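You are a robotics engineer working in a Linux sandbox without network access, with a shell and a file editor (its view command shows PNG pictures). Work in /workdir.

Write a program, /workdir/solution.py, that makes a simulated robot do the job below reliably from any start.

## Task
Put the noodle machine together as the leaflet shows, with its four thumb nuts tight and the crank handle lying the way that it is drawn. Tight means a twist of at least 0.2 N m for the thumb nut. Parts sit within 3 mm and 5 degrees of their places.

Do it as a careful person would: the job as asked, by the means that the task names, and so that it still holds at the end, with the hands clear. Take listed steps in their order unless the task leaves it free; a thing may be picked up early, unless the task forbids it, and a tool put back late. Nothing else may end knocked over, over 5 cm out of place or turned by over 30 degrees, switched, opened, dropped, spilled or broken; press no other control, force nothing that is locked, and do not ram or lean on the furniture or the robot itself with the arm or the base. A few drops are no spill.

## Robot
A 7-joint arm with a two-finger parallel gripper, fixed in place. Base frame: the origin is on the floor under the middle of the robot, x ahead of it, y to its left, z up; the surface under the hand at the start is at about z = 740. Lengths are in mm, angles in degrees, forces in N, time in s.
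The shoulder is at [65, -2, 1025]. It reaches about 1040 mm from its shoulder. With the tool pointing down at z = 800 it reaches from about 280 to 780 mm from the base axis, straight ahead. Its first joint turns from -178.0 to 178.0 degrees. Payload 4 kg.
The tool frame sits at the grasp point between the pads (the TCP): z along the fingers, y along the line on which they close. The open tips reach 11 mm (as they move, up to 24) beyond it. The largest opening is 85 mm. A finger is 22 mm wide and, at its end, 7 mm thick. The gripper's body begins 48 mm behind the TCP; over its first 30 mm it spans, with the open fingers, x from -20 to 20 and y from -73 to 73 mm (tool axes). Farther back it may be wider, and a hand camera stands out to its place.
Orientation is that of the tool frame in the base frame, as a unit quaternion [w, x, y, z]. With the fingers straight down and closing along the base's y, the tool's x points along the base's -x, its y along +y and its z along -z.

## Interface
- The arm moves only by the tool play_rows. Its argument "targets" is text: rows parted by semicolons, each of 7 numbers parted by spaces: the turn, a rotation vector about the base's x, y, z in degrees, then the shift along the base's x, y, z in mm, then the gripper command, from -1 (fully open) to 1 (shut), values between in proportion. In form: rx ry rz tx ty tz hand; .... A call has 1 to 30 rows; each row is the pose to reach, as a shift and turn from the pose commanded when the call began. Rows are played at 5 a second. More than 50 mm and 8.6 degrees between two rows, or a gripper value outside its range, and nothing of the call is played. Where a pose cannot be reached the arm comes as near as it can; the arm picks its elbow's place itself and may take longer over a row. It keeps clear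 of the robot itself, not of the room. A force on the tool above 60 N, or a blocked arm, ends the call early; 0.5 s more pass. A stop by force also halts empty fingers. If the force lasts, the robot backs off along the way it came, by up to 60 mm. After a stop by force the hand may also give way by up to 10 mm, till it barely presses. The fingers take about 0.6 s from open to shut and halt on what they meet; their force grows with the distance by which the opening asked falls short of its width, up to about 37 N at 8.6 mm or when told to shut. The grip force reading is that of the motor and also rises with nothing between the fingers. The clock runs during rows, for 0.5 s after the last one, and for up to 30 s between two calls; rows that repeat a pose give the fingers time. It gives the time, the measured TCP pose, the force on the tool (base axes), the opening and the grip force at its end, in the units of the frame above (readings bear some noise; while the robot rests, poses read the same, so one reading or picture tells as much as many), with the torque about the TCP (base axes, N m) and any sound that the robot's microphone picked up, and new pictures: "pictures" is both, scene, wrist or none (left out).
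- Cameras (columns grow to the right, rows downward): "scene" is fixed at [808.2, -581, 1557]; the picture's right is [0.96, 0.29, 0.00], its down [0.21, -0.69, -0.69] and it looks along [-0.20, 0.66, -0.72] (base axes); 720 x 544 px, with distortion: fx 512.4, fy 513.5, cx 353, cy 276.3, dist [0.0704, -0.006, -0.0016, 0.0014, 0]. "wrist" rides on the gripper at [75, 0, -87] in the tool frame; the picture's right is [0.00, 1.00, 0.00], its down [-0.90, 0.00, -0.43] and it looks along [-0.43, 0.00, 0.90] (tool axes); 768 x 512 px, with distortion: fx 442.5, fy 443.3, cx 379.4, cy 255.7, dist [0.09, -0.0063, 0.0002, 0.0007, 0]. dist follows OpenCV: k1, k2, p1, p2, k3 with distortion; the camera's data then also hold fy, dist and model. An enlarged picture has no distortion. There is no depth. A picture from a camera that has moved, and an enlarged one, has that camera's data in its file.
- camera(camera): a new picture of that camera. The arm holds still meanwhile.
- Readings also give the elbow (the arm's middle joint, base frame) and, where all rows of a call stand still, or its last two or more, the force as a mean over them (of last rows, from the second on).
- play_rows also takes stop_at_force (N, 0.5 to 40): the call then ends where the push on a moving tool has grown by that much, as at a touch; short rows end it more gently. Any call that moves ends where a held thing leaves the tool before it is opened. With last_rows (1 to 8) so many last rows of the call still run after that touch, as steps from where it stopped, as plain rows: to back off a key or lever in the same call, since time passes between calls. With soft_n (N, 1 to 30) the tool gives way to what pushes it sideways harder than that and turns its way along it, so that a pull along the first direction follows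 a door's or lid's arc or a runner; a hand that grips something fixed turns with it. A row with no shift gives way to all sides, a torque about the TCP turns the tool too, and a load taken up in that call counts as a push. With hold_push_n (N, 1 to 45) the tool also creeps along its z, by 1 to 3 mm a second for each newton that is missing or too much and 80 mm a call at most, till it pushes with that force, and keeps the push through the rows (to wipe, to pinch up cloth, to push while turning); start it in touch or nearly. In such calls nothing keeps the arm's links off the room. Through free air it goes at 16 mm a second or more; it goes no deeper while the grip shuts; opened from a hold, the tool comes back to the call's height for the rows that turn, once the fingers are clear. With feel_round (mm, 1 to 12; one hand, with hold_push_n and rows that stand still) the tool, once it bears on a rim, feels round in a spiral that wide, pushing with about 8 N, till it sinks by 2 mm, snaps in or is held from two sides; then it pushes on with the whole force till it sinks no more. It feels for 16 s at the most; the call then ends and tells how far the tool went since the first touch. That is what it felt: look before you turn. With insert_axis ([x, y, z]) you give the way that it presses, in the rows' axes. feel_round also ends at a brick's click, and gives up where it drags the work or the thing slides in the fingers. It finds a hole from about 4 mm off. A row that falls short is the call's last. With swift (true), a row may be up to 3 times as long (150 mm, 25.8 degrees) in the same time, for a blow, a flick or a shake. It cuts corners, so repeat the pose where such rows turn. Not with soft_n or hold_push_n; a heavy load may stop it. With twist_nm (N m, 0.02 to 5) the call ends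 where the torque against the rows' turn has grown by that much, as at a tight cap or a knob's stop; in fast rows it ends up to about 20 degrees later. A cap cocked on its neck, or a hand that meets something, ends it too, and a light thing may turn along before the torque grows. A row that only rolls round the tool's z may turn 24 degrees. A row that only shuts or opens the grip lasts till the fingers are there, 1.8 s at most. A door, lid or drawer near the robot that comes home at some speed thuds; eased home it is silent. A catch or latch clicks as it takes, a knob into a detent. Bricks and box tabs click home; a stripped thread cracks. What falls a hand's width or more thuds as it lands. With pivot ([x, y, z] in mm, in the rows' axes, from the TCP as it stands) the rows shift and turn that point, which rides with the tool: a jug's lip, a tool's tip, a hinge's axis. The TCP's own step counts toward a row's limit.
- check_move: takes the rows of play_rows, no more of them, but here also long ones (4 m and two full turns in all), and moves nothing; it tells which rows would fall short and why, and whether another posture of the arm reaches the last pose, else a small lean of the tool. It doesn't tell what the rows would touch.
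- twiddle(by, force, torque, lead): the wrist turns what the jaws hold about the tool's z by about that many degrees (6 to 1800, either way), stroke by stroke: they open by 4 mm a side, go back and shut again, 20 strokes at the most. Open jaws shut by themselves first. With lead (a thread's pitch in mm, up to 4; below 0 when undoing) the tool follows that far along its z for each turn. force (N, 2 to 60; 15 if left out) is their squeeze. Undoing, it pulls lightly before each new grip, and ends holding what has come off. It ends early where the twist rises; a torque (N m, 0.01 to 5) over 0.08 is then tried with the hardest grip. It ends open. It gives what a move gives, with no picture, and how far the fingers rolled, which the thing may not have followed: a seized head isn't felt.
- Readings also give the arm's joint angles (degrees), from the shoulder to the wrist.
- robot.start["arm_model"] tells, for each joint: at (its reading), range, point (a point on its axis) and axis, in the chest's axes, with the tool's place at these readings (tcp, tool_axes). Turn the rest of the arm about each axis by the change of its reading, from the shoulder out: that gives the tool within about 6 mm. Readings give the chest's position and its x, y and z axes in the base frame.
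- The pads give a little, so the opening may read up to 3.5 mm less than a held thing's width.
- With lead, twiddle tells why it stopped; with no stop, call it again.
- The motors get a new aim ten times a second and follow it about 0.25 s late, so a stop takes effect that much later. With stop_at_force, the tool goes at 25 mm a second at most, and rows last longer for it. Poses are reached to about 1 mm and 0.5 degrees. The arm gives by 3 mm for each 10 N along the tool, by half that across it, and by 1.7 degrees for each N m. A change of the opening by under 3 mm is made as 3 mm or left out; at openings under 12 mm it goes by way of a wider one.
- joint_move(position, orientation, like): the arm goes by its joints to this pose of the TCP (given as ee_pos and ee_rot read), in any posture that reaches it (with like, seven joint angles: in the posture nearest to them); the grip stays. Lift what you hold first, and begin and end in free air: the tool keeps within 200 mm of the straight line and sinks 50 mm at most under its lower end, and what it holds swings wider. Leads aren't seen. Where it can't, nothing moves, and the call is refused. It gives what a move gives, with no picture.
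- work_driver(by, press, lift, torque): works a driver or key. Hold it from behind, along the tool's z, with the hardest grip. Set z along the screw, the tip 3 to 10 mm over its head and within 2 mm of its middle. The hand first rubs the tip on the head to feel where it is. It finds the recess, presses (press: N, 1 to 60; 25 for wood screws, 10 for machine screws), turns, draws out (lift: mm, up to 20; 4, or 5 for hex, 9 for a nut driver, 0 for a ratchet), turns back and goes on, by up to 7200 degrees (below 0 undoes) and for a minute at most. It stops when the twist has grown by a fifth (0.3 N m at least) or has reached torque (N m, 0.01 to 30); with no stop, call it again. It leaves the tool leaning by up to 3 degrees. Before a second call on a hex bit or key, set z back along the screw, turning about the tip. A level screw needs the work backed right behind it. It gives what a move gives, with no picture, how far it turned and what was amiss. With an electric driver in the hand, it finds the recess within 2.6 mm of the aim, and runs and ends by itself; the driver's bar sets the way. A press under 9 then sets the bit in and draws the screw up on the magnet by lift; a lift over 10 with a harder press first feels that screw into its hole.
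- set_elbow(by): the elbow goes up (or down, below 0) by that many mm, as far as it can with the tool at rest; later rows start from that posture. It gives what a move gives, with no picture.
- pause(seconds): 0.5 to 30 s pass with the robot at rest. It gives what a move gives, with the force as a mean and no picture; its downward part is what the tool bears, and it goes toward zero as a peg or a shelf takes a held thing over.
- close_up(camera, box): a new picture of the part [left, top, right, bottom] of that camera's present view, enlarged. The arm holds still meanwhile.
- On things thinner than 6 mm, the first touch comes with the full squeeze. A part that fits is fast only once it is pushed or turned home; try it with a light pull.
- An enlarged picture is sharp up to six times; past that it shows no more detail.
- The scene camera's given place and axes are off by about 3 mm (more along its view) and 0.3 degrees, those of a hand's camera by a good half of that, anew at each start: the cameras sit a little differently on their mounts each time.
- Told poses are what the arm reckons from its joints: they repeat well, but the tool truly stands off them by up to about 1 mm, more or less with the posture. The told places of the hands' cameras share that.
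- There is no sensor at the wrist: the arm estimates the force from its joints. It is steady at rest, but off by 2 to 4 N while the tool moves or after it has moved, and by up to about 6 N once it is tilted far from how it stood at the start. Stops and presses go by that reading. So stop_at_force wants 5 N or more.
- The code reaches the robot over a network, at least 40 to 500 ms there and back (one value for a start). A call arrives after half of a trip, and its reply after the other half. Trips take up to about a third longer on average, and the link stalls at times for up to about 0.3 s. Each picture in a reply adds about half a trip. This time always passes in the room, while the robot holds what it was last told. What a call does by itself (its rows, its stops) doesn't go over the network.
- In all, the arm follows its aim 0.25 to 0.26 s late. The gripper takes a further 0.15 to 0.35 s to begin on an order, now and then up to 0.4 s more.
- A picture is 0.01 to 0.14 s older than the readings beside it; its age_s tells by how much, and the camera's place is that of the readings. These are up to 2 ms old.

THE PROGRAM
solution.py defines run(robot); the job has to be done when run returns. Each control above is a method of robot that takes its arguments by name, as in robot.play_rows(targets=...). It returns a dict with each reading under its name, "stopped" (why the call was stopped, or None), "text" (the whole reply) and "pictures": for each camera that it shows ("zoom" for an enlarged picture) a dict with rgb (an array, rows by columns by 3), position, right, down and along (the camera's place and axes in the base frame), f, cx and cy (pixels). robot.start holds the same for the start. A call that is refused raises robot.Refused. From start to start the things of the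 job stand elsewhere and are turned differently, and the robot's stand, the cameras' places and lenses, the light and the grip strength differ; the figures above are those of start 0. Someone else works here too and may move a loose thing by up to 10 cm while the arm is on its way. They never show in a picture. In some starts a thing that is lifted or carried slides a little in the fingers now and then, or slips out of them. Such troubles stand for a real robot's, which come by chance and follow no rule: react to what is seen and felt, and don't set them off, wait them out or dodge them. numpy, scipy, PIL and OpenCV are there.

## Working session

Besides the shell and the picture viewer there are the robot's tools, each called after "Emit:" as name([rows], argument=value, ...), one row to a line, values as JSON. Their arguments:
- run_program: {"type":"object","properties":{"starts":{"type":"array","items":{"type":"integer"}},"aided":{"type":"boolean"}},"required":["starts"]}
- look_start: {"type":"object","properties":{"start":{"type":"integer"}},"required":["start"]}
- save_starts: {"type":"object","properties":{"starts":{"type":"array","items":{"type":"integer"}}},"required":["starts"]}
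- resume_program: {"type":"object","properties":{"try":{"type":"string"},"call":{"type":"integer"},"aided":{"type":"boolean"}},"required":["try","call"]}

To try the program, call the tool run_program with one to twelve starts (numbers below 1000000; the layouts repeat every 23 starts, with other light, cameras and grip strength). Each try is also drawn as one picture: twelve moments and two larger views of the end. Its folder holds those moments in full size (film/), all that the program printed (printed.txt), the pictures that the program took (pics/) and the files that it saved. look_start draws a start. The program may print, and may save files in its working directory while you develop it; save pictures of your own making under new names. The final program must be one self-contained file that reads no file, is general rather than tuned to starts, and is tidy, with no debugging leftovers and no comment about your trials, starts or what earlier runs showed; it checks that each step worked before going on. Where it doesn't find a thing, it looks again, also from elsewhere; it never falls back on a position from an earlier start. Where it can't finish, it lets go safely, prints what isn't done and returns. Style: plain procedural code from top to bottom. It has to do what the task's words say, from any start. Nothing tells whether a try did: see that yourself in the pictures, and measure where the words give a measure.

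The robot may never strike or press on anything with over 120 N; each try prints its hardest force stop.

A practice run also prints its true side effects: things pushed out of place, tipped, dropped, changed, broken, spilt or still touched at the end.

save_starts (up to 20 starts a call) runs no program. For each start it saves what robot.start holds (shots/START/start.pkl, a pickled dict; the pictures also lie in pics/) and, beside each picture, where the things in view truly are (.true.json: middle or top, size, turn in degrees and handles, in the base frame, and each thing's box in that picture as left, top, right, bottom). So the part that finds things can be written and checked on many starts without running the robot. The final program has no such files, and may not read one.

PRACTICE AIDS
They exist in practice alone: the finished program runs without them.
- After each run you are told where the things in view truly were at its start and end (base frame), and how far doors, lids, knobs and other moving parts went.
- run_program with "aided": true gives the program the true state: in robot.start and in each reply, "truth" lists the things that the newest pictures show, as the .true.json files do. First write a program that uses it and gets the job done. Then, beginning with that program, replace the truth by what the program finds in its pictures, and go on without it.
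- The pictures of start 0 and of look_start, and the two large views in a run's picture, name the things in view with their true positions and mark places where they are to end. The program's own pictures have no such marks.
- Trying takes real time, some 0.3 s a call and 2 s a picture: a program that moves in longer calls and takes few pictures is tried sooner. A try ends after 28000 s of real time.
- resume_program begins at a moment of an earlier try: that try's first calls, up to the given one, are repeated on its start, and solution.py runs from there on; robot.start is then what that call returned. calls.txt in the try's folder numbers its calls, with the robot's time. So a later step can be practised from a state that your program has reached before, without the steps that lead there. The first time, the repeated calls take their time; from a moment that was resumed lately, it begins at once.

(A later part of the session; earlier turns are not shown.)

```bash
cd /workdir && cat src/a_geometry.py src/b_parts.py
```

```text
import itertools
import re

import cv2
import numpy as np
from scipy import fft
from scipy.optimize import least_squares
from scipy.sparse import csr_matrix
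from scipy.sparse.csgraph import dijkstra
from scipy.spatial import ConvexHull
from scipy.spatial.transform import Rotation

# ---------------------------------------------------------------- poses and solids


def turn(vector):
    """Rotation matrix of a rotation vector in degrees."""
    return cv2.Rodrigues(np.radians(np.asarray(vector, float)))[0]


def turn_of(matrix):
    return Rotation.from_matrix(matrix[:3, :3]).as_rotvec(degrees=True)


def pose(x=0.0, y=0.0, z=0.0, yaw=0.0, pitch=0.0, roll=0.0):
    T = np.eye(4)
    T[:3, :3] = turn([0, 0, yaw]) @ turn([0, pitch, 0]) @ turn([roll, 0, 0])
    T[:3, 3] = x, y, z
    return T


def inverse(T):
    return np.linalg.inv(T)


def apply(T, points):
    return np.asarray(points, float) @ T[:3, :3].T + T[:3, 3]


def shifted(T, vector):
    out = T.copy()
    out[:3, 3] += vector
    return out


def nudge(step):
    """Pose of a small step: three shifts and a rotation vector."""
    T = np.eye(4)
    T[:3, :3] = turn(step[3:])
    T[:3, 3] = step[:3]
    return T


def step_of(T):
    return np.r_[T[:3, 3], turn_of(T)]


def heading(T, axis=0):
    return np.degrees(np.arctan2(T[1, axis], T[0, axis]))


def wrap(angle, period=360.0):
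    return (angle + period / 2) % period - period / 2


def box(x0, x1, y0, y1, z0, z1):
    return np.array(list(itertools.product((x0, x1), (y0, y1), (z0, z1))), float)


def slab(x0, x1, outline):
    """A convex (y, z) outline drawn out along x."""
    return np.array([(x, y, z) for x in (x0, x1) for y, z in outline], float)


def lathe(profile, x=0.0, y=0.0, sides=32):
    """A convex (radius, z) profile turned about an upright axis."""
    angles = np.arange(sides) * 2 * np.pi / sides
    grow = 1 / np.cos(np.pi / sides) ** 0.75
    return np.array([(x + grow * r * np.cos(a), y + grow * r * np.sin(a), z) for r, z in profile for a in angles])


def along_x(points, y=0.0, z=0.0):
    return points[:, [2, 0, 1]] + [0, y, z]


def mirrored(solids, axis):
    flip = np.ones(3)
    flip[axis] = -1
    return solids + [s * flip for s in solids]


def depth_in(shape, points):
    """How far each point lies inside the shape; below zero it is outside."""
    height = points @ shape['planes'][:, :3].T + shape['planes'][:, 3]
    return -np.maximum.reduceat(height, shape['first'], axis=1).min(axis=1)


def hull_shape(solids):
    planes = []
    for solid in solids:
        equations = ConvexHull(solid).equations
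        planes.append(equations[np.unique(equations.round(3) + 0.0, axis=0, return_index=True)[1]])
    corners = np.vstack(solids)
    middle = (corners.min(0) + corners.max(0)) / 2
    return {'solids': solids, 'planes': np.vstack(planes), 'first': np.cumsum([0] + [len(p) for p in planes[:-1]]),
            'low': corners.min(0), 'high': corners.max(0), 'middle': middle,
            'radius': np.linalg.norm(corners - middle, axis=1).max()}


def make_shape(solids, marks=(), spacing=2.0):
    """A union of convex solids, with points along its edges and along the closed lines marked on it."""
    shape = hull_shape(solids)
    lines, offset = [], 0
    for solid in solids:
        hull = ConvexHull(solid)
        for i, (corners, others) in enumerate(zip(hull.simplices, hull.neighbors)):
            for k, j in enumerate(others):
                n1, n2 = hull.equations[i, :3], hull.equations[j, :3]
                if j > i and n1 @ n2 < 0.9999:
                    lines.append((*(np.delete(corners, k) + offset), n1, n2, 0 if n1 @ n2 > 0.96 else 1))
        offset += len(solid)
    for mark in marks:
        lines += [(offset + k, offset + (k + 1) % len(mark), np.zeros(3), np.zeros(3), 2) for k in range(len(mark))]
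        offset += len(mark)
    corners = np.vstack(list(solids) + list(marks))
    rows = []
    for a, b, n1, n2, kind in lines:
        length = np.linalg.norm(corners[b] - corners[a])
        count = max(1, int(round(length / spacing)))
        rows += [(a, b, (k + 0.5) / count, *n1, *n2, kind, length / count) for k in range(count)]
    rows = np.array(rows)
    a, b = corners[rows[:, 0].astype(int)], corners[rows[:, 1].astype(int)]
    points = a + rows[:, 2:3] * (b - a)
    tangent = (b - a) / np.linalg.norm(b - a, axis=1)[:, None]
    side = np.cross(tangent, rows[:, 3:6])
    buried = sum(depth_in(shape, points + 0.2 * (np.cos(t) * rows[:, 3:6] + np.sin(t) * side)) > 0
                 for t in np.radians(np.arange(5, 360, 10)))
    kind = rows[:, 9]
    keep = (kind == 2) | (kind == 0) & (buried <= 18) | (kind == 1) & (abs(buried - 18) > 0) & (buried < 34)
    shape.update(points=points[keep], tangent=tangent[keep], n1=rows[keep, 3:6], n2=rows[keep, 6:9],
                 sharp=kind[keep] > 0, length=rows[keep, 10], source=rows[keep, :3])
    return shape


def blocked(shape, T, points, eye):
    """Which points the shape, standing at T, hides from the eye."""
    back = inverse(T)
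    points, eye = apply(back, points), apply(back, eye)
    rays = eye - points
    reach = np.linalg.norm(rays, axis=1)
    rays /= reach[:, None]
    near = np.linalg.norm(np.cross(shape['middle'] - points, rays), axis=1) < shape['radius']
    out = np.zeros(len(points), bool)
    if near.any():
        planes = shape['planes'].astype(np.float32)
        height = points[near].astype(np.float32) @ planes[:, :3].T + planes[:, 3] + 0.08
        slope = rays[near].astype(np.float32) @ planes[:, :3].T
        slope[slope == 0] = 1e-9
        cross = -height / slope
        enter = np.maximum.reduceat(np.where(slope < 0, cross, 0), shape['first'], axis=1)
        leave = np.minimum.reduceat(np.where(slope > 0, cross, np.inf), shape['first'], axis=1)
        out[near] = ((leave > np.maximum(enter, 0) + 0.05) & (enter < reach[near, None])).any(axis=1)
    return out


def skin(solid, spacing):
    """Points spread over the surface of a convex solid."""
    points = []
    for a, b, c in solid[ConvexHull(solid).simplices]:
        count = int(max(np.linalg.norm(b - a), np.linalg.norm(c - a), np.linalg.norm(c - b)) / spacing) + 1
        u, v = np.mgrid[:count + 1, :count + 1].reshape(2, -1, 1) / count
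        points.append((a + u * (b - a) + v * (c - a))[(u + v)[:, 0] < 1.0001])
    points = np.vstack([solid] + points)
    return np.vstack([solid, points[np.unique(np.floor(points / spacing), axis=0, return_index=True)[1]]])


def skin_of(shape):
    if 'skin' not in shape:
        shape['skin'] = np.vstack([skin(solid, 5) for solid in shape['solids']])
    return shape['skin']


def clearance(points, things, enough=25.0):
    """The least distance from the points to the things, up to enough."""
    least = enough
    for shape, T in things:
        local = apply(inverse(T), points)
        local = local[((local > shape['low'] - least) & (local < shape['high'] + least)).all(1)]
        if len(local):
            least = min(least, -depth_in(shape, local).max())
    return least


def relief(things, grid, floor):
    """How high the things stand over each (x, y) of a grid."""
    heights = np.full(grid.shape[:2], floor, np.float32)
    for shape, T in things:
        corners = apply(T, np.vstack(shape['solids']))[:, :2]
        near = ((grid >= corners.min(0)) & (grid <= corners.max(0))).all(-1)
        planes = shape['planes'] @ inverse(T)
        slope = np.where(abs(planes[:, 2]) < 1e-9, 1e-9, planes[:, 2])
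        cross = -(grid[near] @ planes[:, :2].T + planes[:, 3]) / slope
        top = np.minimum.reduceat(np.where(slope > 0, cross, np.inf), shape['first'], axis=1)
        bottom = np.maximum.reduceat(np.where(slope < 0, cross, -np.inf), shape['first'], axis=1)
        heights[near] = np.maximum(heights[near], np.where(top > bottom, top, floor).max(1, initial=floor))
    return heights


def resting_height(heights, points, cell, margin, stride):
    """At what height the points, lowered as one, meet the relief; for every stride-th cell but those of the margin."""
    order = np.argsort(points[:, 2])
    cells, first = np.unique(np.rint(points[order, :2] / cell).astype(int), axis=0, return_index=True)
    rows, columns = heights.shape
    out = np.full(heights[margin:-margin:stride, margin:-margin:stride].shape, -np.inf, np.float32)
    for (x, y), z in zip(cells, points[order[first], 2]):
        np.maximum(out, heights[margin + y:rows - margin + y:stride, margin + x:columns - margin + x:stride] - z, out=out)
    return out


# ---------------------------------------------------------------- the parts, each standing on z = 0

TABLE = 740.0
STUDS = [(x, y) for x in (-75, 75) for y in (-24.5, 24.5)]
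SOCKET = (128, 0, 58)
SOCKET_END = np.array([0, 0, 9.0])
CRADLE_NOTCHES = [('smooth roller', -92.9, 23.8), ('smooth roller', -22.9, 23.8),
                  ('ribbed roller', 40.9, 21.8), ('ribbed roller', 96.9, 21.8)]
# The leaflet's steps: each part with its place in the frame's axes.
STEPS = ([('catcher', (0, -79.5, 14)), ('ribbed roller', (0, -83, 48)), ('ribbed roller', (0, -57, 48))]
         + [('bearing block', (x, 0, 32)) for x in (-75, 75)] + [('smooth roller', (0, 0, 58))]
         + [('bearing block', (x, 0, 71)) for x in (-75, 75)] + [('smooth roller', (0, 0, 97))]
         + [('clamp bar', (x, 0, 111)) for x in (-75, 75)] + [('thumb nut', (x, y, 121)) for x, y in STUDS]
         + [('finger guard', (0, -100, 74)), ('feed chute', (0, 72, 70)), ('crank handle', (128, 0, 49))])
PARTS = {name for name, _ in STEPS}


def ring(radius, x, y, z):
    return lathe([(radius, z)], x, y, 20)


def frame_shape():
    """The origin lies under the smooth rollers, x runs along them to the gearbox, y to the chute."""
    wall = [box(69, 81, -112, 105, 14, 32), box(69, 81, -112, -12.5, 32, 44), box(69, 81, 12.5, 105, 32, 70),
            slab(69, 81, [(-112, 44), (-87.4, 44), (-87.4, 70), (-89.1, 74), (-112, 74)]),
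            slab(69, 81, [(-78.6, 44), (-61.4, 44), (-61.4, 70), (-63.1, 74), (-76.9, 74), (-78.6, 70)]),
            slab(69, 81, [(-52.6, 44), (-12.5, 44), (-12.5, 74), (-50.9, 74), (-52.6, 70)]),
            box(69, 81, -36, -12.5, 74, 107), box(69, 81, 12.5, 36, 70, 107)]
    wall += mirrored([np.vstack([box(69, 81, 12.5, 36, 107, 107), box(70.7, 79.3, 14.2, 36, 111, 111)])[::2],
                      lathe([(3, 111), (3, 131), (2, 133)], 75, 24.5, 24)], 1)
    wall += [lathe([(3, z), (3, z + 8), (1.3, z + 12)], 75, y, 24) for y, z in ((-100, 74), (72, 70))]
    rest = [box(-99.5, 134.5, -129.3, 107.3, 0, 13.5), box(101.3, 128, -19.8, 19.8, 13.5, 75.8),
            box(-69, 69, -127.7, -123.9, 13.5, 19), box(-69, 69, -35.1, -31.3, 13.5, 19)]
    marks = [along_x(ring(r, 0, 0, SOCKET[0] + 0.2), 0, SOCKET[2]) for r in (6.5, 10.5)]
    return make_shape(mirrored(wall, 0) + rest, marks, 3.0)


def block_shape():
    horn = slab(-10.8, 10.8, [(6.4, 20), (12, 20), (12, 39), (8.4, 39), (6.4, 35)])
    flange = np.array([(x, y, z) for y in (12, 17) for x, z in ((10.8, 0), (10.8, 39), (6.8, 39), (6.8, 3), (8.3, 0))])
    return make_shape(mirrored([horn] + mirrored([flange], 0), 1) + [box(-10.8, 10.8, -12, 12, 0, 20)], (), 1.2)


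def catcher_shape():
    rims = mirrored([box(64.4, 66.9, -42.9, 42.9, 2.5, 14)], 0) + mirrored([box(-64.4, 64.4, 40.4, 42.9, 2.5, 14)], 1)
    return make_shape([box(-66.9, 66.9, -42.9, 42.9, 0, 2.5), box(-19.7, 19.7, -43, -38.3, 14, 35.6)] + rims)


def crank_shape():
    """The origin lies where the square shaft leaves the hub."""
    shaft = np.vstack([box(-23, 0.2, -3.9, 3.9, 5.1, 12.9), box(-25.5, -25.5, -2.5, 2.5, 6.5, 11.5)[:4]])
    handle = along_x(lathe([(7, 15), (9, 19), (9, 66), (7, 70)]), -65, 9)
    return make_shape([shaft, box(0.2, 16.8, -8.75, 8.75, 0.6, 17.4), box(8.15, 14.85, -72.5, -8.75, 2.6, 15.4), handle], (), 1.5)


def roller_shape(*profiles):
    """The origin lies on the axis, midway between the bearings."""
    return make_shape([along_x(lathe(profile, sides=24)) for profile in profiles])


def cradle_shape():
    posts = [(-118.6, -99.5), (-86.3, -29.5), (-16.3, 36.3), (45.5, 92.4), (101.6, 118.6)]
    rail = [box(70, 79.8, -118.6, 118.6, 0, 18)] + [box(70, 79.8, a, b, 18, 26.3) for a, b in posts]
    return make_shape(mirrored(rail, 0) + [box(-70, 70, y - 6.3, y + 6.3, 0, 3.7) for y in (-58, 69)], (), 3.0)


def leaflet_shape():
    """The origin lies in the middle of the board's foot; the board leans back along y."""
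    lean = pose(roll=60)
    panels = [(-201.5 + 80.7 * k, -122 + 80.7 * k, 8 + 88 * row, 94.5 + 88 * row) for k in range(5) for row in (1, 2)]
    panels += [(-201.5, -122, 8, 94.5), (-121, 39.5, 8, 94.5), (40.5, 201, 8, 94.5)]
    marks = [apply(lean, [(a, c, 0.2), (b, c, 0.2), (b, d, 0.2), (a, d, 0.2)]) for a, b, c, d in panels]
    return make_shape([slab(-210, 210, [(0, 0), (148.5, 257.2), (150, 256), (3, 0)])], marks, 10.0)


SHAPES = {
    'leaflet': leaflet_shape(),
    'frame': frame_shape(),
    'cradle': cradle_shape(),
    'catcher': catcher_shape(),
    'ribbed roller': roller_shape([(4, -85.5), (4, 85.5)], [(5, -67.8), (7, -66.2), (7, 66.2), (5, 67.8)], [(10, -53), (10, 53)],
                                  *[[(12, side * x), (12, side * (x + 3))] for side in (-1, 1) for x in range(3, 54, 6)]),
    'smooth roller': roller_shape([(5.9, -89.5), (5.9, 98.1)], [(6, -63.4), (9.4, -60.6), (9.4, 60.6), (6, 63.4)],
                                  [(18.85, -53.4), (18.85, 53.4)], [(20, 88), (20, 95.6)]),
    'bearing block': block_shape(),
    'clamp bar': make_shape([box(-9.9, 9.9, -35.9, 35.9, 0, 9.9)], [ring(3.75, 0, y, z) for y in (-24.5, 24.5) for z in (0, 9.9)], 1.2),
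    'thumb nut': make_shape([lathe([(12.55, 3.8), (12.55, 14.9)]), lathe([(8, 0), (8, 3.8)])], [ring(3.0, 0, 0, 14.9), ring(4.2, 0, 0, 0)], 1.2),
    'finger guard': make_shape([box(-83.9, 83.9, -20.9, 20.9, 0, 3.1), lathe([(7.5, 3.1), (7.5, 18)]),
                                lathe([(7.5, 18), (8.8, 19.5), (8.8, 21), (7, 23.8)])], [ring(3.7, x, 0, 3.1) for x in (-75, 75)]),
    'feed chute': make_shape([box(-84.2, 84.2, -31.8, 31.8, 0, 3)] + mirrored([box(52.2, 55.7, -31.8, 31.8, 3, 24)], 0),
                             [ring(3.7, x, 0, 3) for x in (-75, 75)]),
    'crank handle': crank_shape(),
}

TOPPLED = {'thumb nut': [pose(pitch=90), pose(pitch=180)], 'clamp bar': [pose(pitch=90)],
           'bearing block': [pose(pitch=90), pose(roll=90), pose(pitch=180)]}
RESTS = {name: [shifted(R, [0, 0, -apply(R, np.vstack(shape['solids']))[:, 2].min()]) for R in [pose()] + TOPPLED.get(name, [])]
         for name, shape in SHAPES.items()}


# ---------------------------------------------------------------- the hand, in the tool frame

WRIST_CAMERA = pose(75, 0, -87) @ pose(pitch=-25.43) @ pose(yaw=90)
HANDS = {}


def tip_length(width):
    """How far the finger tips reach beyond the grasp point at this opening."""
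    return 11 + 0.96 * (np.sqrt(57.15 ** 2 - (width / 2 - 4.9) ** 2) - 43.04)


def hand_shape(width):
    width = int(round(np.clip(width, 0, 85)))
    if width not in HANDS:
        y, z = width / 2, tip_length(width)
        fingers = mirrored([box(-11, 11, y, y + 7, z - 37.5, z), box(-9, 9, y + 7, y + 13.5, z - 40, z - 4),
                            slab(-14, 14, [(y + 1, z - 38), (y + 14, z - 36), (y + 32, z - 43), (y + 34, z - 52), (y + 1, z - 52)]),
                            slab(-20, 20, [(y, z - 43), (y + 13, z - 40), (20, -90), (7, -82)]),
                            slab(-12, 12, [(y + 20, z - 48), (y + 33, z - 48), (68, -60 - 0.45 * width), (30, -95)])], 1)
        body = [box(-20, 20, -20, 20, -80, -50), lathe([(30, -68), (38, -85), (38, -180)], sides=12),
                apply(WRIST_CAMERA, box(-14, 14, -14, 14, -30, -2)), box(30, 79, -46, 46, -175, -120),
                box(-57, -33, -18, 18, -122, -84), lathe([(46, -180), (46, -350)], sides=12)]
        HANDS[width] = hull_shape(fingers)
        HANDS[width]['skin'] = np.vstack([skin(s, 3.5) for s in fingers + body[:1]] + [skin(s, 7) for s in body[1:5]]
                                         + [skin(body[5], 18)])
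    return HANDS[width]
```

```bash
cd /workdir && cat src/c_vision.py src/c_wsearch.py
```

```text
# ---------------------------------------------------------------- fitting shapes to pictures


def make_view(picture):
    """A picture with its camera's pose, its lens and its colour gradients."""
    T = np.eye(4)
    T[:3, :3] = Rotation.from_matrix(np.column_stack([picture[k] for k in ('right', 'down', 'along')])).as_matrix()
    T[:3, 3] = picture['position']
    smooth = cv2.GaussianBlur(picture['rgb'].astype(np.float32), (0, 0), 0.8)
    toned = 16 * np.sqrt(smooth + 12)
    gx = cv2.Sobel(toned, cv2.CV_32F, 1, 0, scale=0.125)
    gy = cv2.Sobel(toned, cv2.CV_32F, 0, 1, scale=0.125)
    tensor = np.dstack([(gx * gx).mean(2), (gx * gy).mean(2), (gy * gy).mean(2)])
    grain = float(np.sqrt(np.percentile(tensor[..., 0] + tensor[..., 2], 30)))
    return {'told': T, 'T': T, 'rgb': smooth, 'tensor': tensor, 'grain': max(grain, 0.25), 'hand': [],
            'lens': (picture['f'], picture.get('fy', picture['f']), picture['cx'], picture['cy']),
            'dist': np.array(picture.get('dist', np.zeros(5)), float)}


def project(view, points):
    local = (points - view['T'][:3, 3]) @ view['T'][:3, :3]
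    depth = np.maximum(local[..., 2], 1.0)
    x, y = np.clip(local[..., 0] / depth, -1.5, 1.5), np.clip(local[..., 1] / depth, -1.5, 1.5)
    k, (fx, fy, cx, cy) = view['dist'], view['lens']
    r2 = x * x + y * y
    gain = 1 + k[0] * r2 + k[1] * r2 * r2
    return np.stack([cx + fx * (x * gain + 2 * k[2] * x * y + k[3] * (r2 + 2 * x * x)),
                     cy + fy * (y * gain + k[2] * (r2 + 2 * y * y) + 2 * k[3] * x * y)], -1)


def on_plane(view, pixels, z):
    fx, fy, cx, cy = view['lens']
    lens = np.array([[fx, 0, cx], [0, fy, cy], [0, 0, 1]])
    flat = cv2.undistortPoints(np.asarray(pixels, float).reshape(-1, 1, 2), lens, view['dist'])[:, 0]
    rays = np.c_[flat, np.ones(len(flat))] @ view['T'][:3, :3].T
    return view['T'][:3, 3] + rays * ((z - view['T'][2, 3]) / np.minimum(rays[:, 2], -1e-3))[:, None]


def in_picture(view, pixels, margin=4):
    rows, columns = view['rgb'].shape[:2]
    return ((pixels > margin) & (pixels < [columns - 1 - margin, rows - 1 - margin])).all(-1)


def read(image, pixels, how=cv2.INTER_LINEAR):
    pixels = pixels.astype(np.float32)
    return cv2.remap(image, pixels[..., 0], pixels[..., 1], how, borderMode=cv2.BORDER_REPLICATE)


def visible_edges(shape, T, view, others=()):
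    """Indices of the shape's edge points that the view shows."""
    eye = view['T'][:3, 3]
    sight = apply(inverse(T), eye) - shape['points']
    outline = (shape['n1'] * sight).sum(1) * (shape['n2'] * sight).sum(1) < 0
    across = np.linalg.norm(np.cross(shape['tangent'], sight), axis=1) > 0.25 * np.linalg.norm(sight, axis=1)
    points = apply(T, shape['points'])
    index = np.flatnonzero((shape['sharp'] | outline) & across & in_picture(view, project(view, points)))
    for blocker, place in [(shape, T), *view['hand'], *others]:
        index = index[~blocked(blocker, place, points[index], eye)]
    return index


def edge_profiles(shape, T, view, index, span):
    """Edge strength across each projected edge point, in steps of half a pixel."""
    points = apply(T, shape['points'][index])
    pixels = project(view, points)
    run = project(view, points + 0.1 * shape['tangent'][index] @ T[:3, :3].T) - pixels
    scale = np.linalg.norm(run, axis=1)
    run /= scale[:, None]
    normal = run[:, ::-1] * [1, -1]
    offsets = np.arange(-2 * span, 2 * span + 1) / 2
    line = pixels[:, None] + offsets[:, None] * normal[:, None]
    tensor = sum(read(view['tensor'], line + k * run[:, None], cv2.INTER_CUBIC) for k in (-1, 0, 1)) / 3
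    nx, ny = normal[:, :1], normal[:, 1:]
    over = tensor[..., 0] * nx * nx + 2 * tensor[..., 1] * nx * ny + tensor[..., 2] * ny * ny
    lengthwise = tensor[..., 0] + tensor[..., 2] - over
    strength = np.sqrt(np.maximum(over, 0))
    pure = np.maximum(strength - 1.5 * np.sqrt(np.maximum(lengthwise, 0)) - view['grain'], 0)
    before, here, after = strength[:, :-2], strength[:, 1:-1], strength[:, 2:]
    peak = (here > before) & (here >= after) & in_picture(view, line[:, 1:-1], 2)
    where = offsets[1:-1] + 0.25 * (before - after) / np.minimum(before + after - 2 * here, -1e-6) * peak
    worth = peak * pure[:, 1:-1] / (pure[:, 1:-1] + 1.0 + 2 * view['grain'])
    weight = np.minimum(1.0, 10 * scale * shape['length'][index] / 4)
    return {'points': points, 'pixels': pixels, 'normal': normal, 'where': where, 'worth': worth, 'weight': weight,
            'slack': np.clip(view['lens'][0] / np.linalg.norm(points - view['T'][:3, 3], axis=1) / 2.2, 1, 2)}


def nearest_edges(profile, width):
    """The best edge near each point: its offset in pixels and how much it counts."""
    merit = profile['worth'] * np.exp(-0.5 * (profile['where'] / (width * profile['slack'][:, None])) ** 2)
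    best = merit.argmax(1)[:, None]
    return np.take_along_axis(profile['where'], best, 1)[:, 0], np.take_along_axis(merit, best, 1)[:, 0]


def sensitivity(view, profile, pivot):
    """Pixels across each edge for each mm and degree that the shape moves in the pivot's axes."""
    local = apply(inverse(pivot), profile['points'])
    moved = [project(view, apply(pivot @ nudge(0.02 * step), local)) for step in np.eye(6)]
    return np.column_stack([((m - profile['pixels']) * profile['normal']).sum(1) / 0.02 for m in moved])


def coarse_step(shape, T, views, indices, pivot, reach):
    """The step within the given reach (mm and degrees in the pivot's axes) that lays most edges on edges."""
    free = np.flatnonzero(reach)
    slopes = [sensitivity(v, edge_profiles(shape, T, v, i, 2), pivot)[:, free] for v, i in zip(views, indices)]
    typical = np.percentile(abs(np.vstack(slopes)), 80, axis=0) * reach[free]
    pitch = max(1.2, (np.prod(2 * typical + 1) / 6000) ** (1 / len(free)))
    axes = [np.linspace(-r, r, 2 * int(np.ceil(t / pitch)) + 1) for r, t in zip(reach[free], typical)]
    grid = np.stack(np.meshgrid(*axes), -1).reshape(-1, len(free)).astype(np.float32)
    score = np.zeros(len(grid))
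    for view, index, slope in zip(views, indices, slopes):
        pick = np.linspace(0, len(index) - 1, min(len(index), 500)).astype(int)
        span = int(min(90, (abs(slope) @ reach[free]).max())) + 3
        profile = edge_profiles(shape, T, view, index[pick], span)
        near = profile['worth'].astype(np.float32)
        for k in range(1, int(3 * pitch) + 1):
            fade = profile['worth'] * np.exp(-0.5 * (k / (1.5 * pitch)) ** 2)
            near[:, k:] = np.maximum(near[:, k:], fade[:, :-k])
            near[:, :-k] = np.maximum(near[:, :-k], fade[:, k:])
        near = (near - 0.5 * near.mean(1, keepdims=True)) * profile['weight'][:, None]
        column = np.clip(np.rint(2 * grid @ slope[pick].T.astype(np.float32)).astype(int) + 2 * span - 1, 0, 4 * span - 2)
        score += near[np.arange(len(pick)), column].sum(1)
    step = np.zeros(6)
    step[free] = grid[np.argmax(score * (1 - 0.03 * ((grid / reach[free]) ** 2).sum(1)))]
    return step


def refine(shape, local, views, pivot, step, spread, others):
    """Draw the shape's edges onto the nearest edges in the views, ever more narrowly."""
    stiffness = np.diag(1 / np.square(spread, dtype=float))
    for stage, width in enumerate((2.5, 1.8, 1.3, 1.0, 0.8, 0.8)):
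        now = pivot @ nudge(step)
        if stage in (0, 2):
            indices = [visible_edges(shape, now @ local, view, others) for view in views]
        matrix, vector, found, total = stiffness.copy(), -stiffness @ step, 0.0, 5.0
        for view, index in zip(views, indices):
            if len(index) > 5:
                profile = edge_profiles(shape, now @ local, view, index, int(4.5 * width) + 1)
                offset, merit = nearest_edges(profile, width)
                slope = sensitivity(view, profile, now)
                weight = merit * profile['weight'] / profile['slack'] ** 2
                matrix += slope.T @ (slope * weight[:, None])
                vector += slope.T @ (offset * weight)
                found += merit @ profile['weight']
                total += profile['weight'].sum()
        step = step + np.linalg.solve(matrix, vector)
    return pivot @ nudge(step) @ local, found / total


def fit(shape, T, views, spread, reach=None, pivot=None, others=()):
    """Fit the shape's pose to the views. Returns it with the share of its edges that lie on edges.

    spread says how far each of the six motions may go, and reach how far to search, both in the pivot's axes.
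    """
    pivot = T if pivot is None else pivot
    seen = [(view, visible_edges(shape, T, view, others)) for view in views]
    views, indices = [v for v, i in seen if len(i) > 5], [i for v, i in seen if len(i) > 5]
    best = refine(shape, inverse(pivot) @ T, views, pivot, np.zeros(6), spread, others)
    if views and reach is not None:
        step = coarse_step(shape, T, views, indices, pivot, np.array(reach, float))
        if abs(step - step_of(inverse(pivot) @ best[0] @ inverse(T) @ pivot)).max() > 0.6:
            other = refine(shape, inverse(pivot) @ T, views, pivot, step, spread, others)
            if other[1] > 1.05 * best[1]:
                return other
    return best


# ---------------------------------------------------------------- searching the table

CELL = 2.0
ON_TABLE = [5, 5, 0.1, 0.02, 0.02, 5]
YAW_PERIOD = {'thumb nut': 1, 'bearing block': 180, 'clamp bar': 180, 'finger guard': 180, 'feed chute': 180,
              'ribbed roller': 180}


def edge_directions(view):
    if 'directions' not in view:
        strength = np.sqrt(view['tensor'][..., 0] + view['tensor'][..., 2]) + 1e-6
        worth = np.maximum(strength - view['grain'], 0)
        worth /= worth + 1.0 + 2 * view['grain']
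        view['directions'] = view['tensor'] * (worth / strength ** 2)[..., None]
    return view['directions']


def edge_map(views, grid, z, blockers):
    """The views' edges laid on a level plane, each as a complex number: its strength at twice its direction."""
    total, count = np.zeros(grid.shape[:2], np.complex64), np.zeros(grid.shape[:2], np.float32)
    coarse = np.dstack([grid[2::5, 2::5], np.full(grid[2::5, 2::5].shape[:2], z)])
    for view in views:
        pixels = project(view, coarse).astype(np.float32)
        shown = in_picture(view, pixels)
        for shape, T in view['hand'] + blockers:
            shown[shown] = ~blocked(shape, T, coarse[shown], view['T'][:3, 3])
        if not shown.any():
            continue
        by_row, by_column = np.gradient(pixels, axis=(0, 1))
        scale = np.median(np.linalg.norm(by_column[shown], axis=1)) / 5
        pixels, a, b, shown = (cv2.resize(m.astype(np.float32), grid.shape[1::-1]) for m in (pixels, by_column, by_row, shown))
        xx, xy, yy = np.moveaxis(read(cv2.GaussianBlur(edge_directions(view), (0, 0), 0.5 * scale), pixels), 2, 0)
        aa, ab, bb = (xx * p[..., 0] * q[..., 0] + xy * (p[..., 0] * q[..., 1] + p[..., 1] * q[..., 0]) + yy * p[..., 1] * q[..., 1]
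                      for p, q in ((a, a), (a, b), (b, b)))
        weight = (shown > 0.9) * min(scale, 2.0)
        total += weight * (xx + yy) * (aa - bb + 2j * ab) / (aa + bb + 1e-9)
        count += weight
    return total / np.maximum(count + 0.5, 2)


def search_area(views, middle, reach, blockers=()):
    ticks = CELL * np.arange(-10 * np.ceil(reach / CELL / 10), 10 * np.ceil(reach / CELL / 10))
    return {'views': views, 'grid': np.dstack(np.meshgrid(middle[0] + ticks, middle[1] + ticks)), 'blockers': list(blockers), 'maps': {}}


def template(shape, rest):
    """The nearly level edges that show from above: their points, the ways they face, and their weights."""
    points, tangent = apply(rest, shape['points']), shape['tangent'] @ rest[:3, :3].T
    up1, up2 = shape['n1'] @ rest[2, :3], shape['n2'] @ rest[2, :3]
    shown = np.where(shape['sharp'], (np.maximum(up1, up2) > 0.5) | (abs(shape['n1']).sum(1) == 0), up1 * up2 <= 0)
    shown &= (abs(tangent[:, 2]) < 0.55) & ~blocked(shape, rest, points, np.array([0, 0, 5000.0]))
    weight, facing = shape['length'][shown], np.arctan2(tangent[shown, 0], -tangent[shown, 1])
    weight = weight / np.sqrt((np.cos(2 * (facing - facing[:, None])) > 0) @ weight)
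    return points[shown], facing, weight / weight.sum()


def yaws_of(name, rest, points, coarseness):
    period = YAW_PERIOD.get(name, 360) if abs(rest[2, 2]) > 0.999 else 360
    step = coarseness * np.clip(200 / np.hypot(*points[:, :2].T).max(), 2, 10)
    return np.linspace(0, period, int(period / step) or 1, endpoint=False)


def candidates(name, rest, search, count):
    """Likely poses of a part that rests on the table in the given way: the peaks of its edges' match."""
    points, facing, weight = template(SHAPES[name], rest)
    levels = TABLE + 4 * np.round(points[:, 2] / 4 - 0.01) + 0.5
    grid, maps, size = search['grid'], search['maps'], len(search['grid'])
    layers = [z for z in np.unique(levels) if weight[levels == z].sum() > 0.04]
    for z in layers:
        if z not in maps:
            maps[z] = fft.fft2(edge_map(search['views'], grid, z, search['blockers']))
    yaws = yaws_of(name, rest, points, 1.0)
    if name == 'leaflet':
        yaws = yaws[abs(wrap(yaws + 90 - np.degrees(np.arctan2(*grid[size // 2, size // 2, ::-1])))) < 65]
    best, best_yaw = np.full((size, size), -1.0), np.zeros((size, size))
    for yaw in yaws:
        cells = np.rint(points @ turn([0, 0, yaw])[:2].T / CELL).astype(int) % size
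        spectrum = 0
        for z in layers:
            kernel, on = np.zeros((size, size), np.complex64), levels == z
            np.add.at(kernel, (cells[on, 1], cells[on, 0]), weight[on] * np.exp(2j * (facing[on] + np.radians(yaw))))
            spectrum = spectrum + maps[z] * fft.fft2(kernel).conj()
        match = fft.ifft2(spectrum).real
        best_yaw[match > best] = yaw
        best = np.maximum(best, match)
    apart = 41 if name == 'leaflet' else 7
    rows, columns = np.nonzero(best == cv2.dilate(best, np.ones((apart, apart), np.uint8)))
    order = np.argsort(-best[rows, columns])[:count]
    return [pose(*grid[r, c], TABLE, best_yaw[r, c]) @ rest for r, c in zip(rows[order], columns[order])]


def unexplained(view, things):
    """The view without the edges that the known things account for."""
    mask = np.ones(view['rgb'].shape[:2], np.uint8)
    for shape, T in things:
        if shape['radius'] > 120:
            for pixel in project(view, apply(T, shape['points'][visible_edges(shape, T, view)])):
                cv2.circle(mask, (int(round(pixel[0])), int(round(pixel[1]))), 2, 0, -1)
        elif in_picture(view, project(view, apply(T, shape['middle'])), -150):
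            for solid in shape['solids']:
                cv2.fillConvexPoly(mask, cv2.convexHull(np.rint(project(view, apply(T, solid))).astype(np.int32)), 0)
    return dict(view, directions=edge_directions(view) * (0.25 + 0.75 * mask[..., None]).astype(np.float32))


def slants(name):
    """The ways in which a part may lie on or against other things."""
    out = []
    for rest in RESTS[name]:
        rest = shifted(rest, -apply(rest, SHAPES[name]['middle']))
        half = apply(rest, np.vstack(SHAPES[name]['solids'])).max(0)
        out += [pose(pitch=k * min(20, 600 / half[0])) @ rest for k in ((0, 1, -1, 2, -2, 3, -3) if half[0] > 80 else (0, 1, -1, 2, -2))]
        if 'roller' not in name:
            out += [pose(roll=k * min(20, 600 / half[1])) @ rest for k in (1, -1, 2, -2)]
    return out


def heap_candidates(name, views, things, middle, reach, count):
    """Likely poses of a part that has fallen among the things: each slant is lowered onto them everywhere and matched."""
    shape = SHAPES[name]
    margin = int(shape['radius'] / CELL) + 3
    grid = search_area(views, middle, reach + CELL * margin)['grid']
    heights = relief(things, grid, TABLE)
    views = [unexplained(view, things) for view in views]
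    levels = TABLE + 4 * np.arange(int((min(heights.max(), TABLE + 110) - TABLE + 50) / 4))
    volume = np.zeros((len(levels) + 1, 8) + heights.shape, np.float32)
    for layer, z in zip(volume, levels):
        edges = edge_map(views, grid, z, [])
        layer[:] = [cv2.GaussianBlur((edges * np.exp(-2j * np.pi * k / 8)).real, (0, 0), 0.7) for k in range(8)]
    places = np.arange(heights.size).reshape(heights.shape)[margin:-margin:2, margin:-margin:2].ravel()
    found = []
    for slant in slants(name):
        points, facing, weight = template(shape, slant)
        pick = np.searchsorted(np.cumsum(weight), (np.arange(90) + 0.5) / 90)
        belly = apply(slant, skin_of(shape))
        belly = belly[np.argsort(belly[:, 2])]
        belly = belly[np.unique(np.floor(belly[:, :2] / max(4, shape['radius'] / 12)), axis=0, return_index=True)[1]]
        for yaw in yaws_of(name, slant, points, 1.4):
            z = resting_height(heights, belly @ turn([0, 0, yaw]).T, CELL, margin, 2).ravel()
            cells = np.rint(points[pick] @ turn([0, 0, yaw])[:2].T / CELL).astype(int)
            way = np.rint((facing[pick] + np.radians(yaw)) * 8 / np.pi).astype(int) % 8
            layers = np.clip(np.rint((np.arange(300)[:, None] + points[pick, 2]) / 4).astype(int), 0, len(levels))
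            offsets = (8 * layers + way) * heights.size + cells[:, 1] * len(grid) + cells[:, 0]
            match = volume.ravel()[offsets[np.clip(z - TABLE, 0, 299).astype(int)] + places[:, None]].mean(1)
            best = np.argmax(match)
            found.append((match[best], pose(*grid.reshape(-1, 2)[places[best]], z[best], yaw) @ slant))
    chosen = []
    for _, T in sorted(found, key=lambda match: -match[0]):
        if len(chosen) < count and sum(np.linalg.norm(apply(T, shape['middle']) - apply(U, shape['middle'])) < 15 for U in chosen) < 4:
            chosen.append(T)
    return chosen
```

```bash
cd /workdir && cat src/d_arm.py
```

```text
# ---------------------------------------------------------------- the arm

STATE = {}
UPPER_ARM, FOREARM, WRIST_TO_TCP = 420.8, 314.4, 309.5
FULL_STRETCH = 723.0
WRIST_BEND = 110.0
DOWN = pose(roll=180)


class Trouble(Exception):
    """A step did not work."""


def take_reading(reply):
    w, x, y, z = reply['ee_rot']
    tool = np.eye(4)
    tool[:3, :3] = Rotation.from_quat([x, y, z, w]).as_matrix()
    tool[:3, 3] = reply['ee_pos']
    STATE.update(reply=reply, tool=tool, width=reply['grip_width'])
    return reply


def wrist_from_shoulder(T):
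    return T[:3, 3] - WRIST_TO_TCP * T[:3, 2] - STATE['shoulder']


def joints_for(T):
    """Joint angles for a tool pose with the elbow straight up; None where the arm is too short or too long."""
    wrist = wrist_from_shoulder(T)
    span = np.linalg.norm(wrist)
    if not 260 < span <= FULL_STRETCH + 0.5 or np.hypot(*wrist[:2]) < 170:
        return None
    azimuth = np.degrees(np.arctan2(wrist[1], wrist[0]))
    elbow = 180 - np.degrees(np.arccos((UPPER_ARM ** 2 + FOREARM ** 2 - span ** 2) / (2 * UPPER_ARM * FOREARM)))
    raised = np.arccos((UPPER_ARM ** 2 + span ** 2 - FOREARM ** 2) / (2 * UPPER_ARM * span))
    shoulder = np.degrees(np.arccos(wrist[2] / span) - raised)
    M = (pose(yaw=azimuth, pitch=shoulder + elbow).T @ T @ pose(yaw=180))[:3, :3]
    side = 1 if M[0, 2] >= 0 else -1
    bend = side * np.degrees(np.arccos(np.clip(M[2, 2], -1, 1)))
    roll = -np.degrees(np.arctan2(side * M[1, 2], side * M[0, 2]))
    twist = -np.degrees(np.arctan2(side * M[2, 1], -side * M[2, 0]))
    return np.array([azimuth, shoulder, 0, elbow, roll, bend, twist])


def strain(T):
    """How awkward a pose is for the arm."""
    q = joints_for(T)
    if q is None or abs(q[5]) > WRIST_BEND or abs(q[6]) > 166:
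        return np.inf
    return (max(0, abs(q[6]) - 110) / 40) ** 2 + (max(0, 25 - q[5]) / 10) ** 2 + (max(0, 42 - q[3]) / 14) ** 2


def to_polar(T, twist_near):
    """A tool pose as azimuth, radius, height, lean (two numbers) and twist, seen from the arm's first axis."""
    offset = T[:3, 3] - STATE['shoulder']
    azimuth = np.degrees(np.arctan2(offset[1], offset[0]))
    R = turn([0, 0, -azimuth]) @ T[:3, :3]
    axis = np.cross([0, 0, -1], R[:, 2])
    lean = axis * np.degrees(np.arctan2(np.linalg.norm(axis), -R[2, 2])) / max(np.linalg.norm(axis), 1e-9)
    twist = twist_near + wrap(heading(turn(-lean) @ R) - twist_near)
    return np.array([azimuth, np.hypot(*offset[:2]), T[2, 3], lean[0], lean[1], twist])


def from_polar(polar):
    azimuth, radius, height, lean_x, lean_y, twist = polar
    base = pose(*STATE['shoulder'][:2], 0, azimuth) @ pose(radius, 0, height)
    return base @ nudge([0, 0, 0, lean_x, lean_y, 0]) @ pose(yaw=twist) @ DOWN


def within_reach(T):
    """The pose, drawn toward the robot as far as the arm's length asks, and leaning outward as far as the wrist asks."""
    for lean in range(0, 40, 2):
        U = from_polar(to_polar(T, 0) - [0, 0, 0, 0, lean, 0])
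        wrist = wrist_from_shoulder(U)
        radius = np.hypot(*wrist[:2])
        excess = radius - np.sqrt(max(FULL_STRETCH ** 2 - wrist[2] ** 2, 1.0))
        U = shifted(U, [*(-max(excess, 0) * wrist[:2] / radius), 0])
        q = joints_for(U)
        if q is None or q[5] < WRIST_BEND + 2:
            break
    return U


def grip_command(width):
    return float(np.clip(1 - 2 * width / 85.0, -1, 1))


def between(A, B, share):
    T = shifted(A, share * (B[:3, 3] - A[:3, 3]))
    T[:3, :3] = turn(share * turn_of(B[:3, :3] @ A[:3, :3].T)) @ A[:3, :3]
    return T


def play(rows, **options):
    """Play tool poses as rows, in calls of up to thirty rows and under half a turn, until a call is stopped."""
    base, lines = STATE['tool'], []
    for number, T in enumerate(rows, 1):
        turned = turn_of(T[:3, :3] @ base[:3, :3].T)
        lines.append(' '.join('%.3f' % value for value in (*turned, *(T[:3, 3] - base[:3, 3]), STATE['grip'])))
        if number == len(rows) or len(lines) == 30 or np.linalg.norm(turned) > 140:
            if take_reading(STATE['robot'].play_rows(targets='; '.join(lines), **options))['stopped']:
                break
            base, lines = T, []
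    return STATE['reply']


def follow(path, pace=44.0, **options):
    """Go through the poses at up to pace mm a row, gently at both ends."""
    path = [STATE['tool']] + list(path)
    legs = [max(np.linalg.norm(B[:3, 3] - A[:3, 3]) / pace, np.linalg.norm(turn_of(B @ inverse(A))) / 8.0, 1e-6)
            for A, B in zip(path, path[1:])]
    marks = np.r_[0, np.cumsum(legs)]
    steps = np.ones(int(np.ceil(marks[-1])) + (2 if marks[-1] > 1 else 0))
    if len(steps) > 2:
        steps[[0, -1]] = 0.4
    places = np.interp(np.cumsum(steps) / steps.sum() * marks[-1], marks, np.arange(len(path)))
    rows = [between(path[min(int(p), len(legs) - 1)], path[min(int(p) + 1, len(legs))], p - min(int(p), len(legs) - 1)) for p in places]
    return play(rows, **options)


def pose_error(T):
    return np.linalg.norm(T[:3, 3] - STATE['tool'][:3, 3]), np.linalg.norm(turn_of(T @ inverse(STATE['tool'])))


def settle(T, distance=0.25, angle=0.15):
    """Trim the tool onto a pose that it nearly has."""
    for _ in range(3):
        off, turned = pose_error(T)
        if off < distance and turned < angle:
            return
        follow([T])


def set_opening(width):
    STATE['grip'] = grip_command(width)
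    return play([STATE['tool']] * 2)


def polar_ends(goal):
    """The tool's pose and the goal, each with the twist that the last joint has there."""
    q = joints_for(within_reach(goal))
    return to_polar(STATE['tool'], STATE['reply']['joint angles'][6]), to_polar(goal, 0 if q is None else q[6])


def route(goal, height, inward):
    """Poses that go up to the height, round the robot, and down to the goal."""
    a, b = polar_ends(goal)
    top_a, top_b = a.copy(), b.copy()
    top_a[2], top_b[2] = max(a[2], height), max(b[2], height)
    path = []
    for p, r, bulge in ((a, top_a, 0), (top_a, top_b, inward), (top_b, b, 0)):
        count = int(np.max(abs(r - p) / [2.0, 20, 20, 5, 5, 8]) + bulge / 10) + 1
        for share in np.arange(1, count + 1) / count:
            path.append(within_reach(from_polar(p + share * (r - p) - [0, bulge * np.sin(np.pi * share), 0, 0, 0, 0])))
    return path[:-1] + [goal]
```

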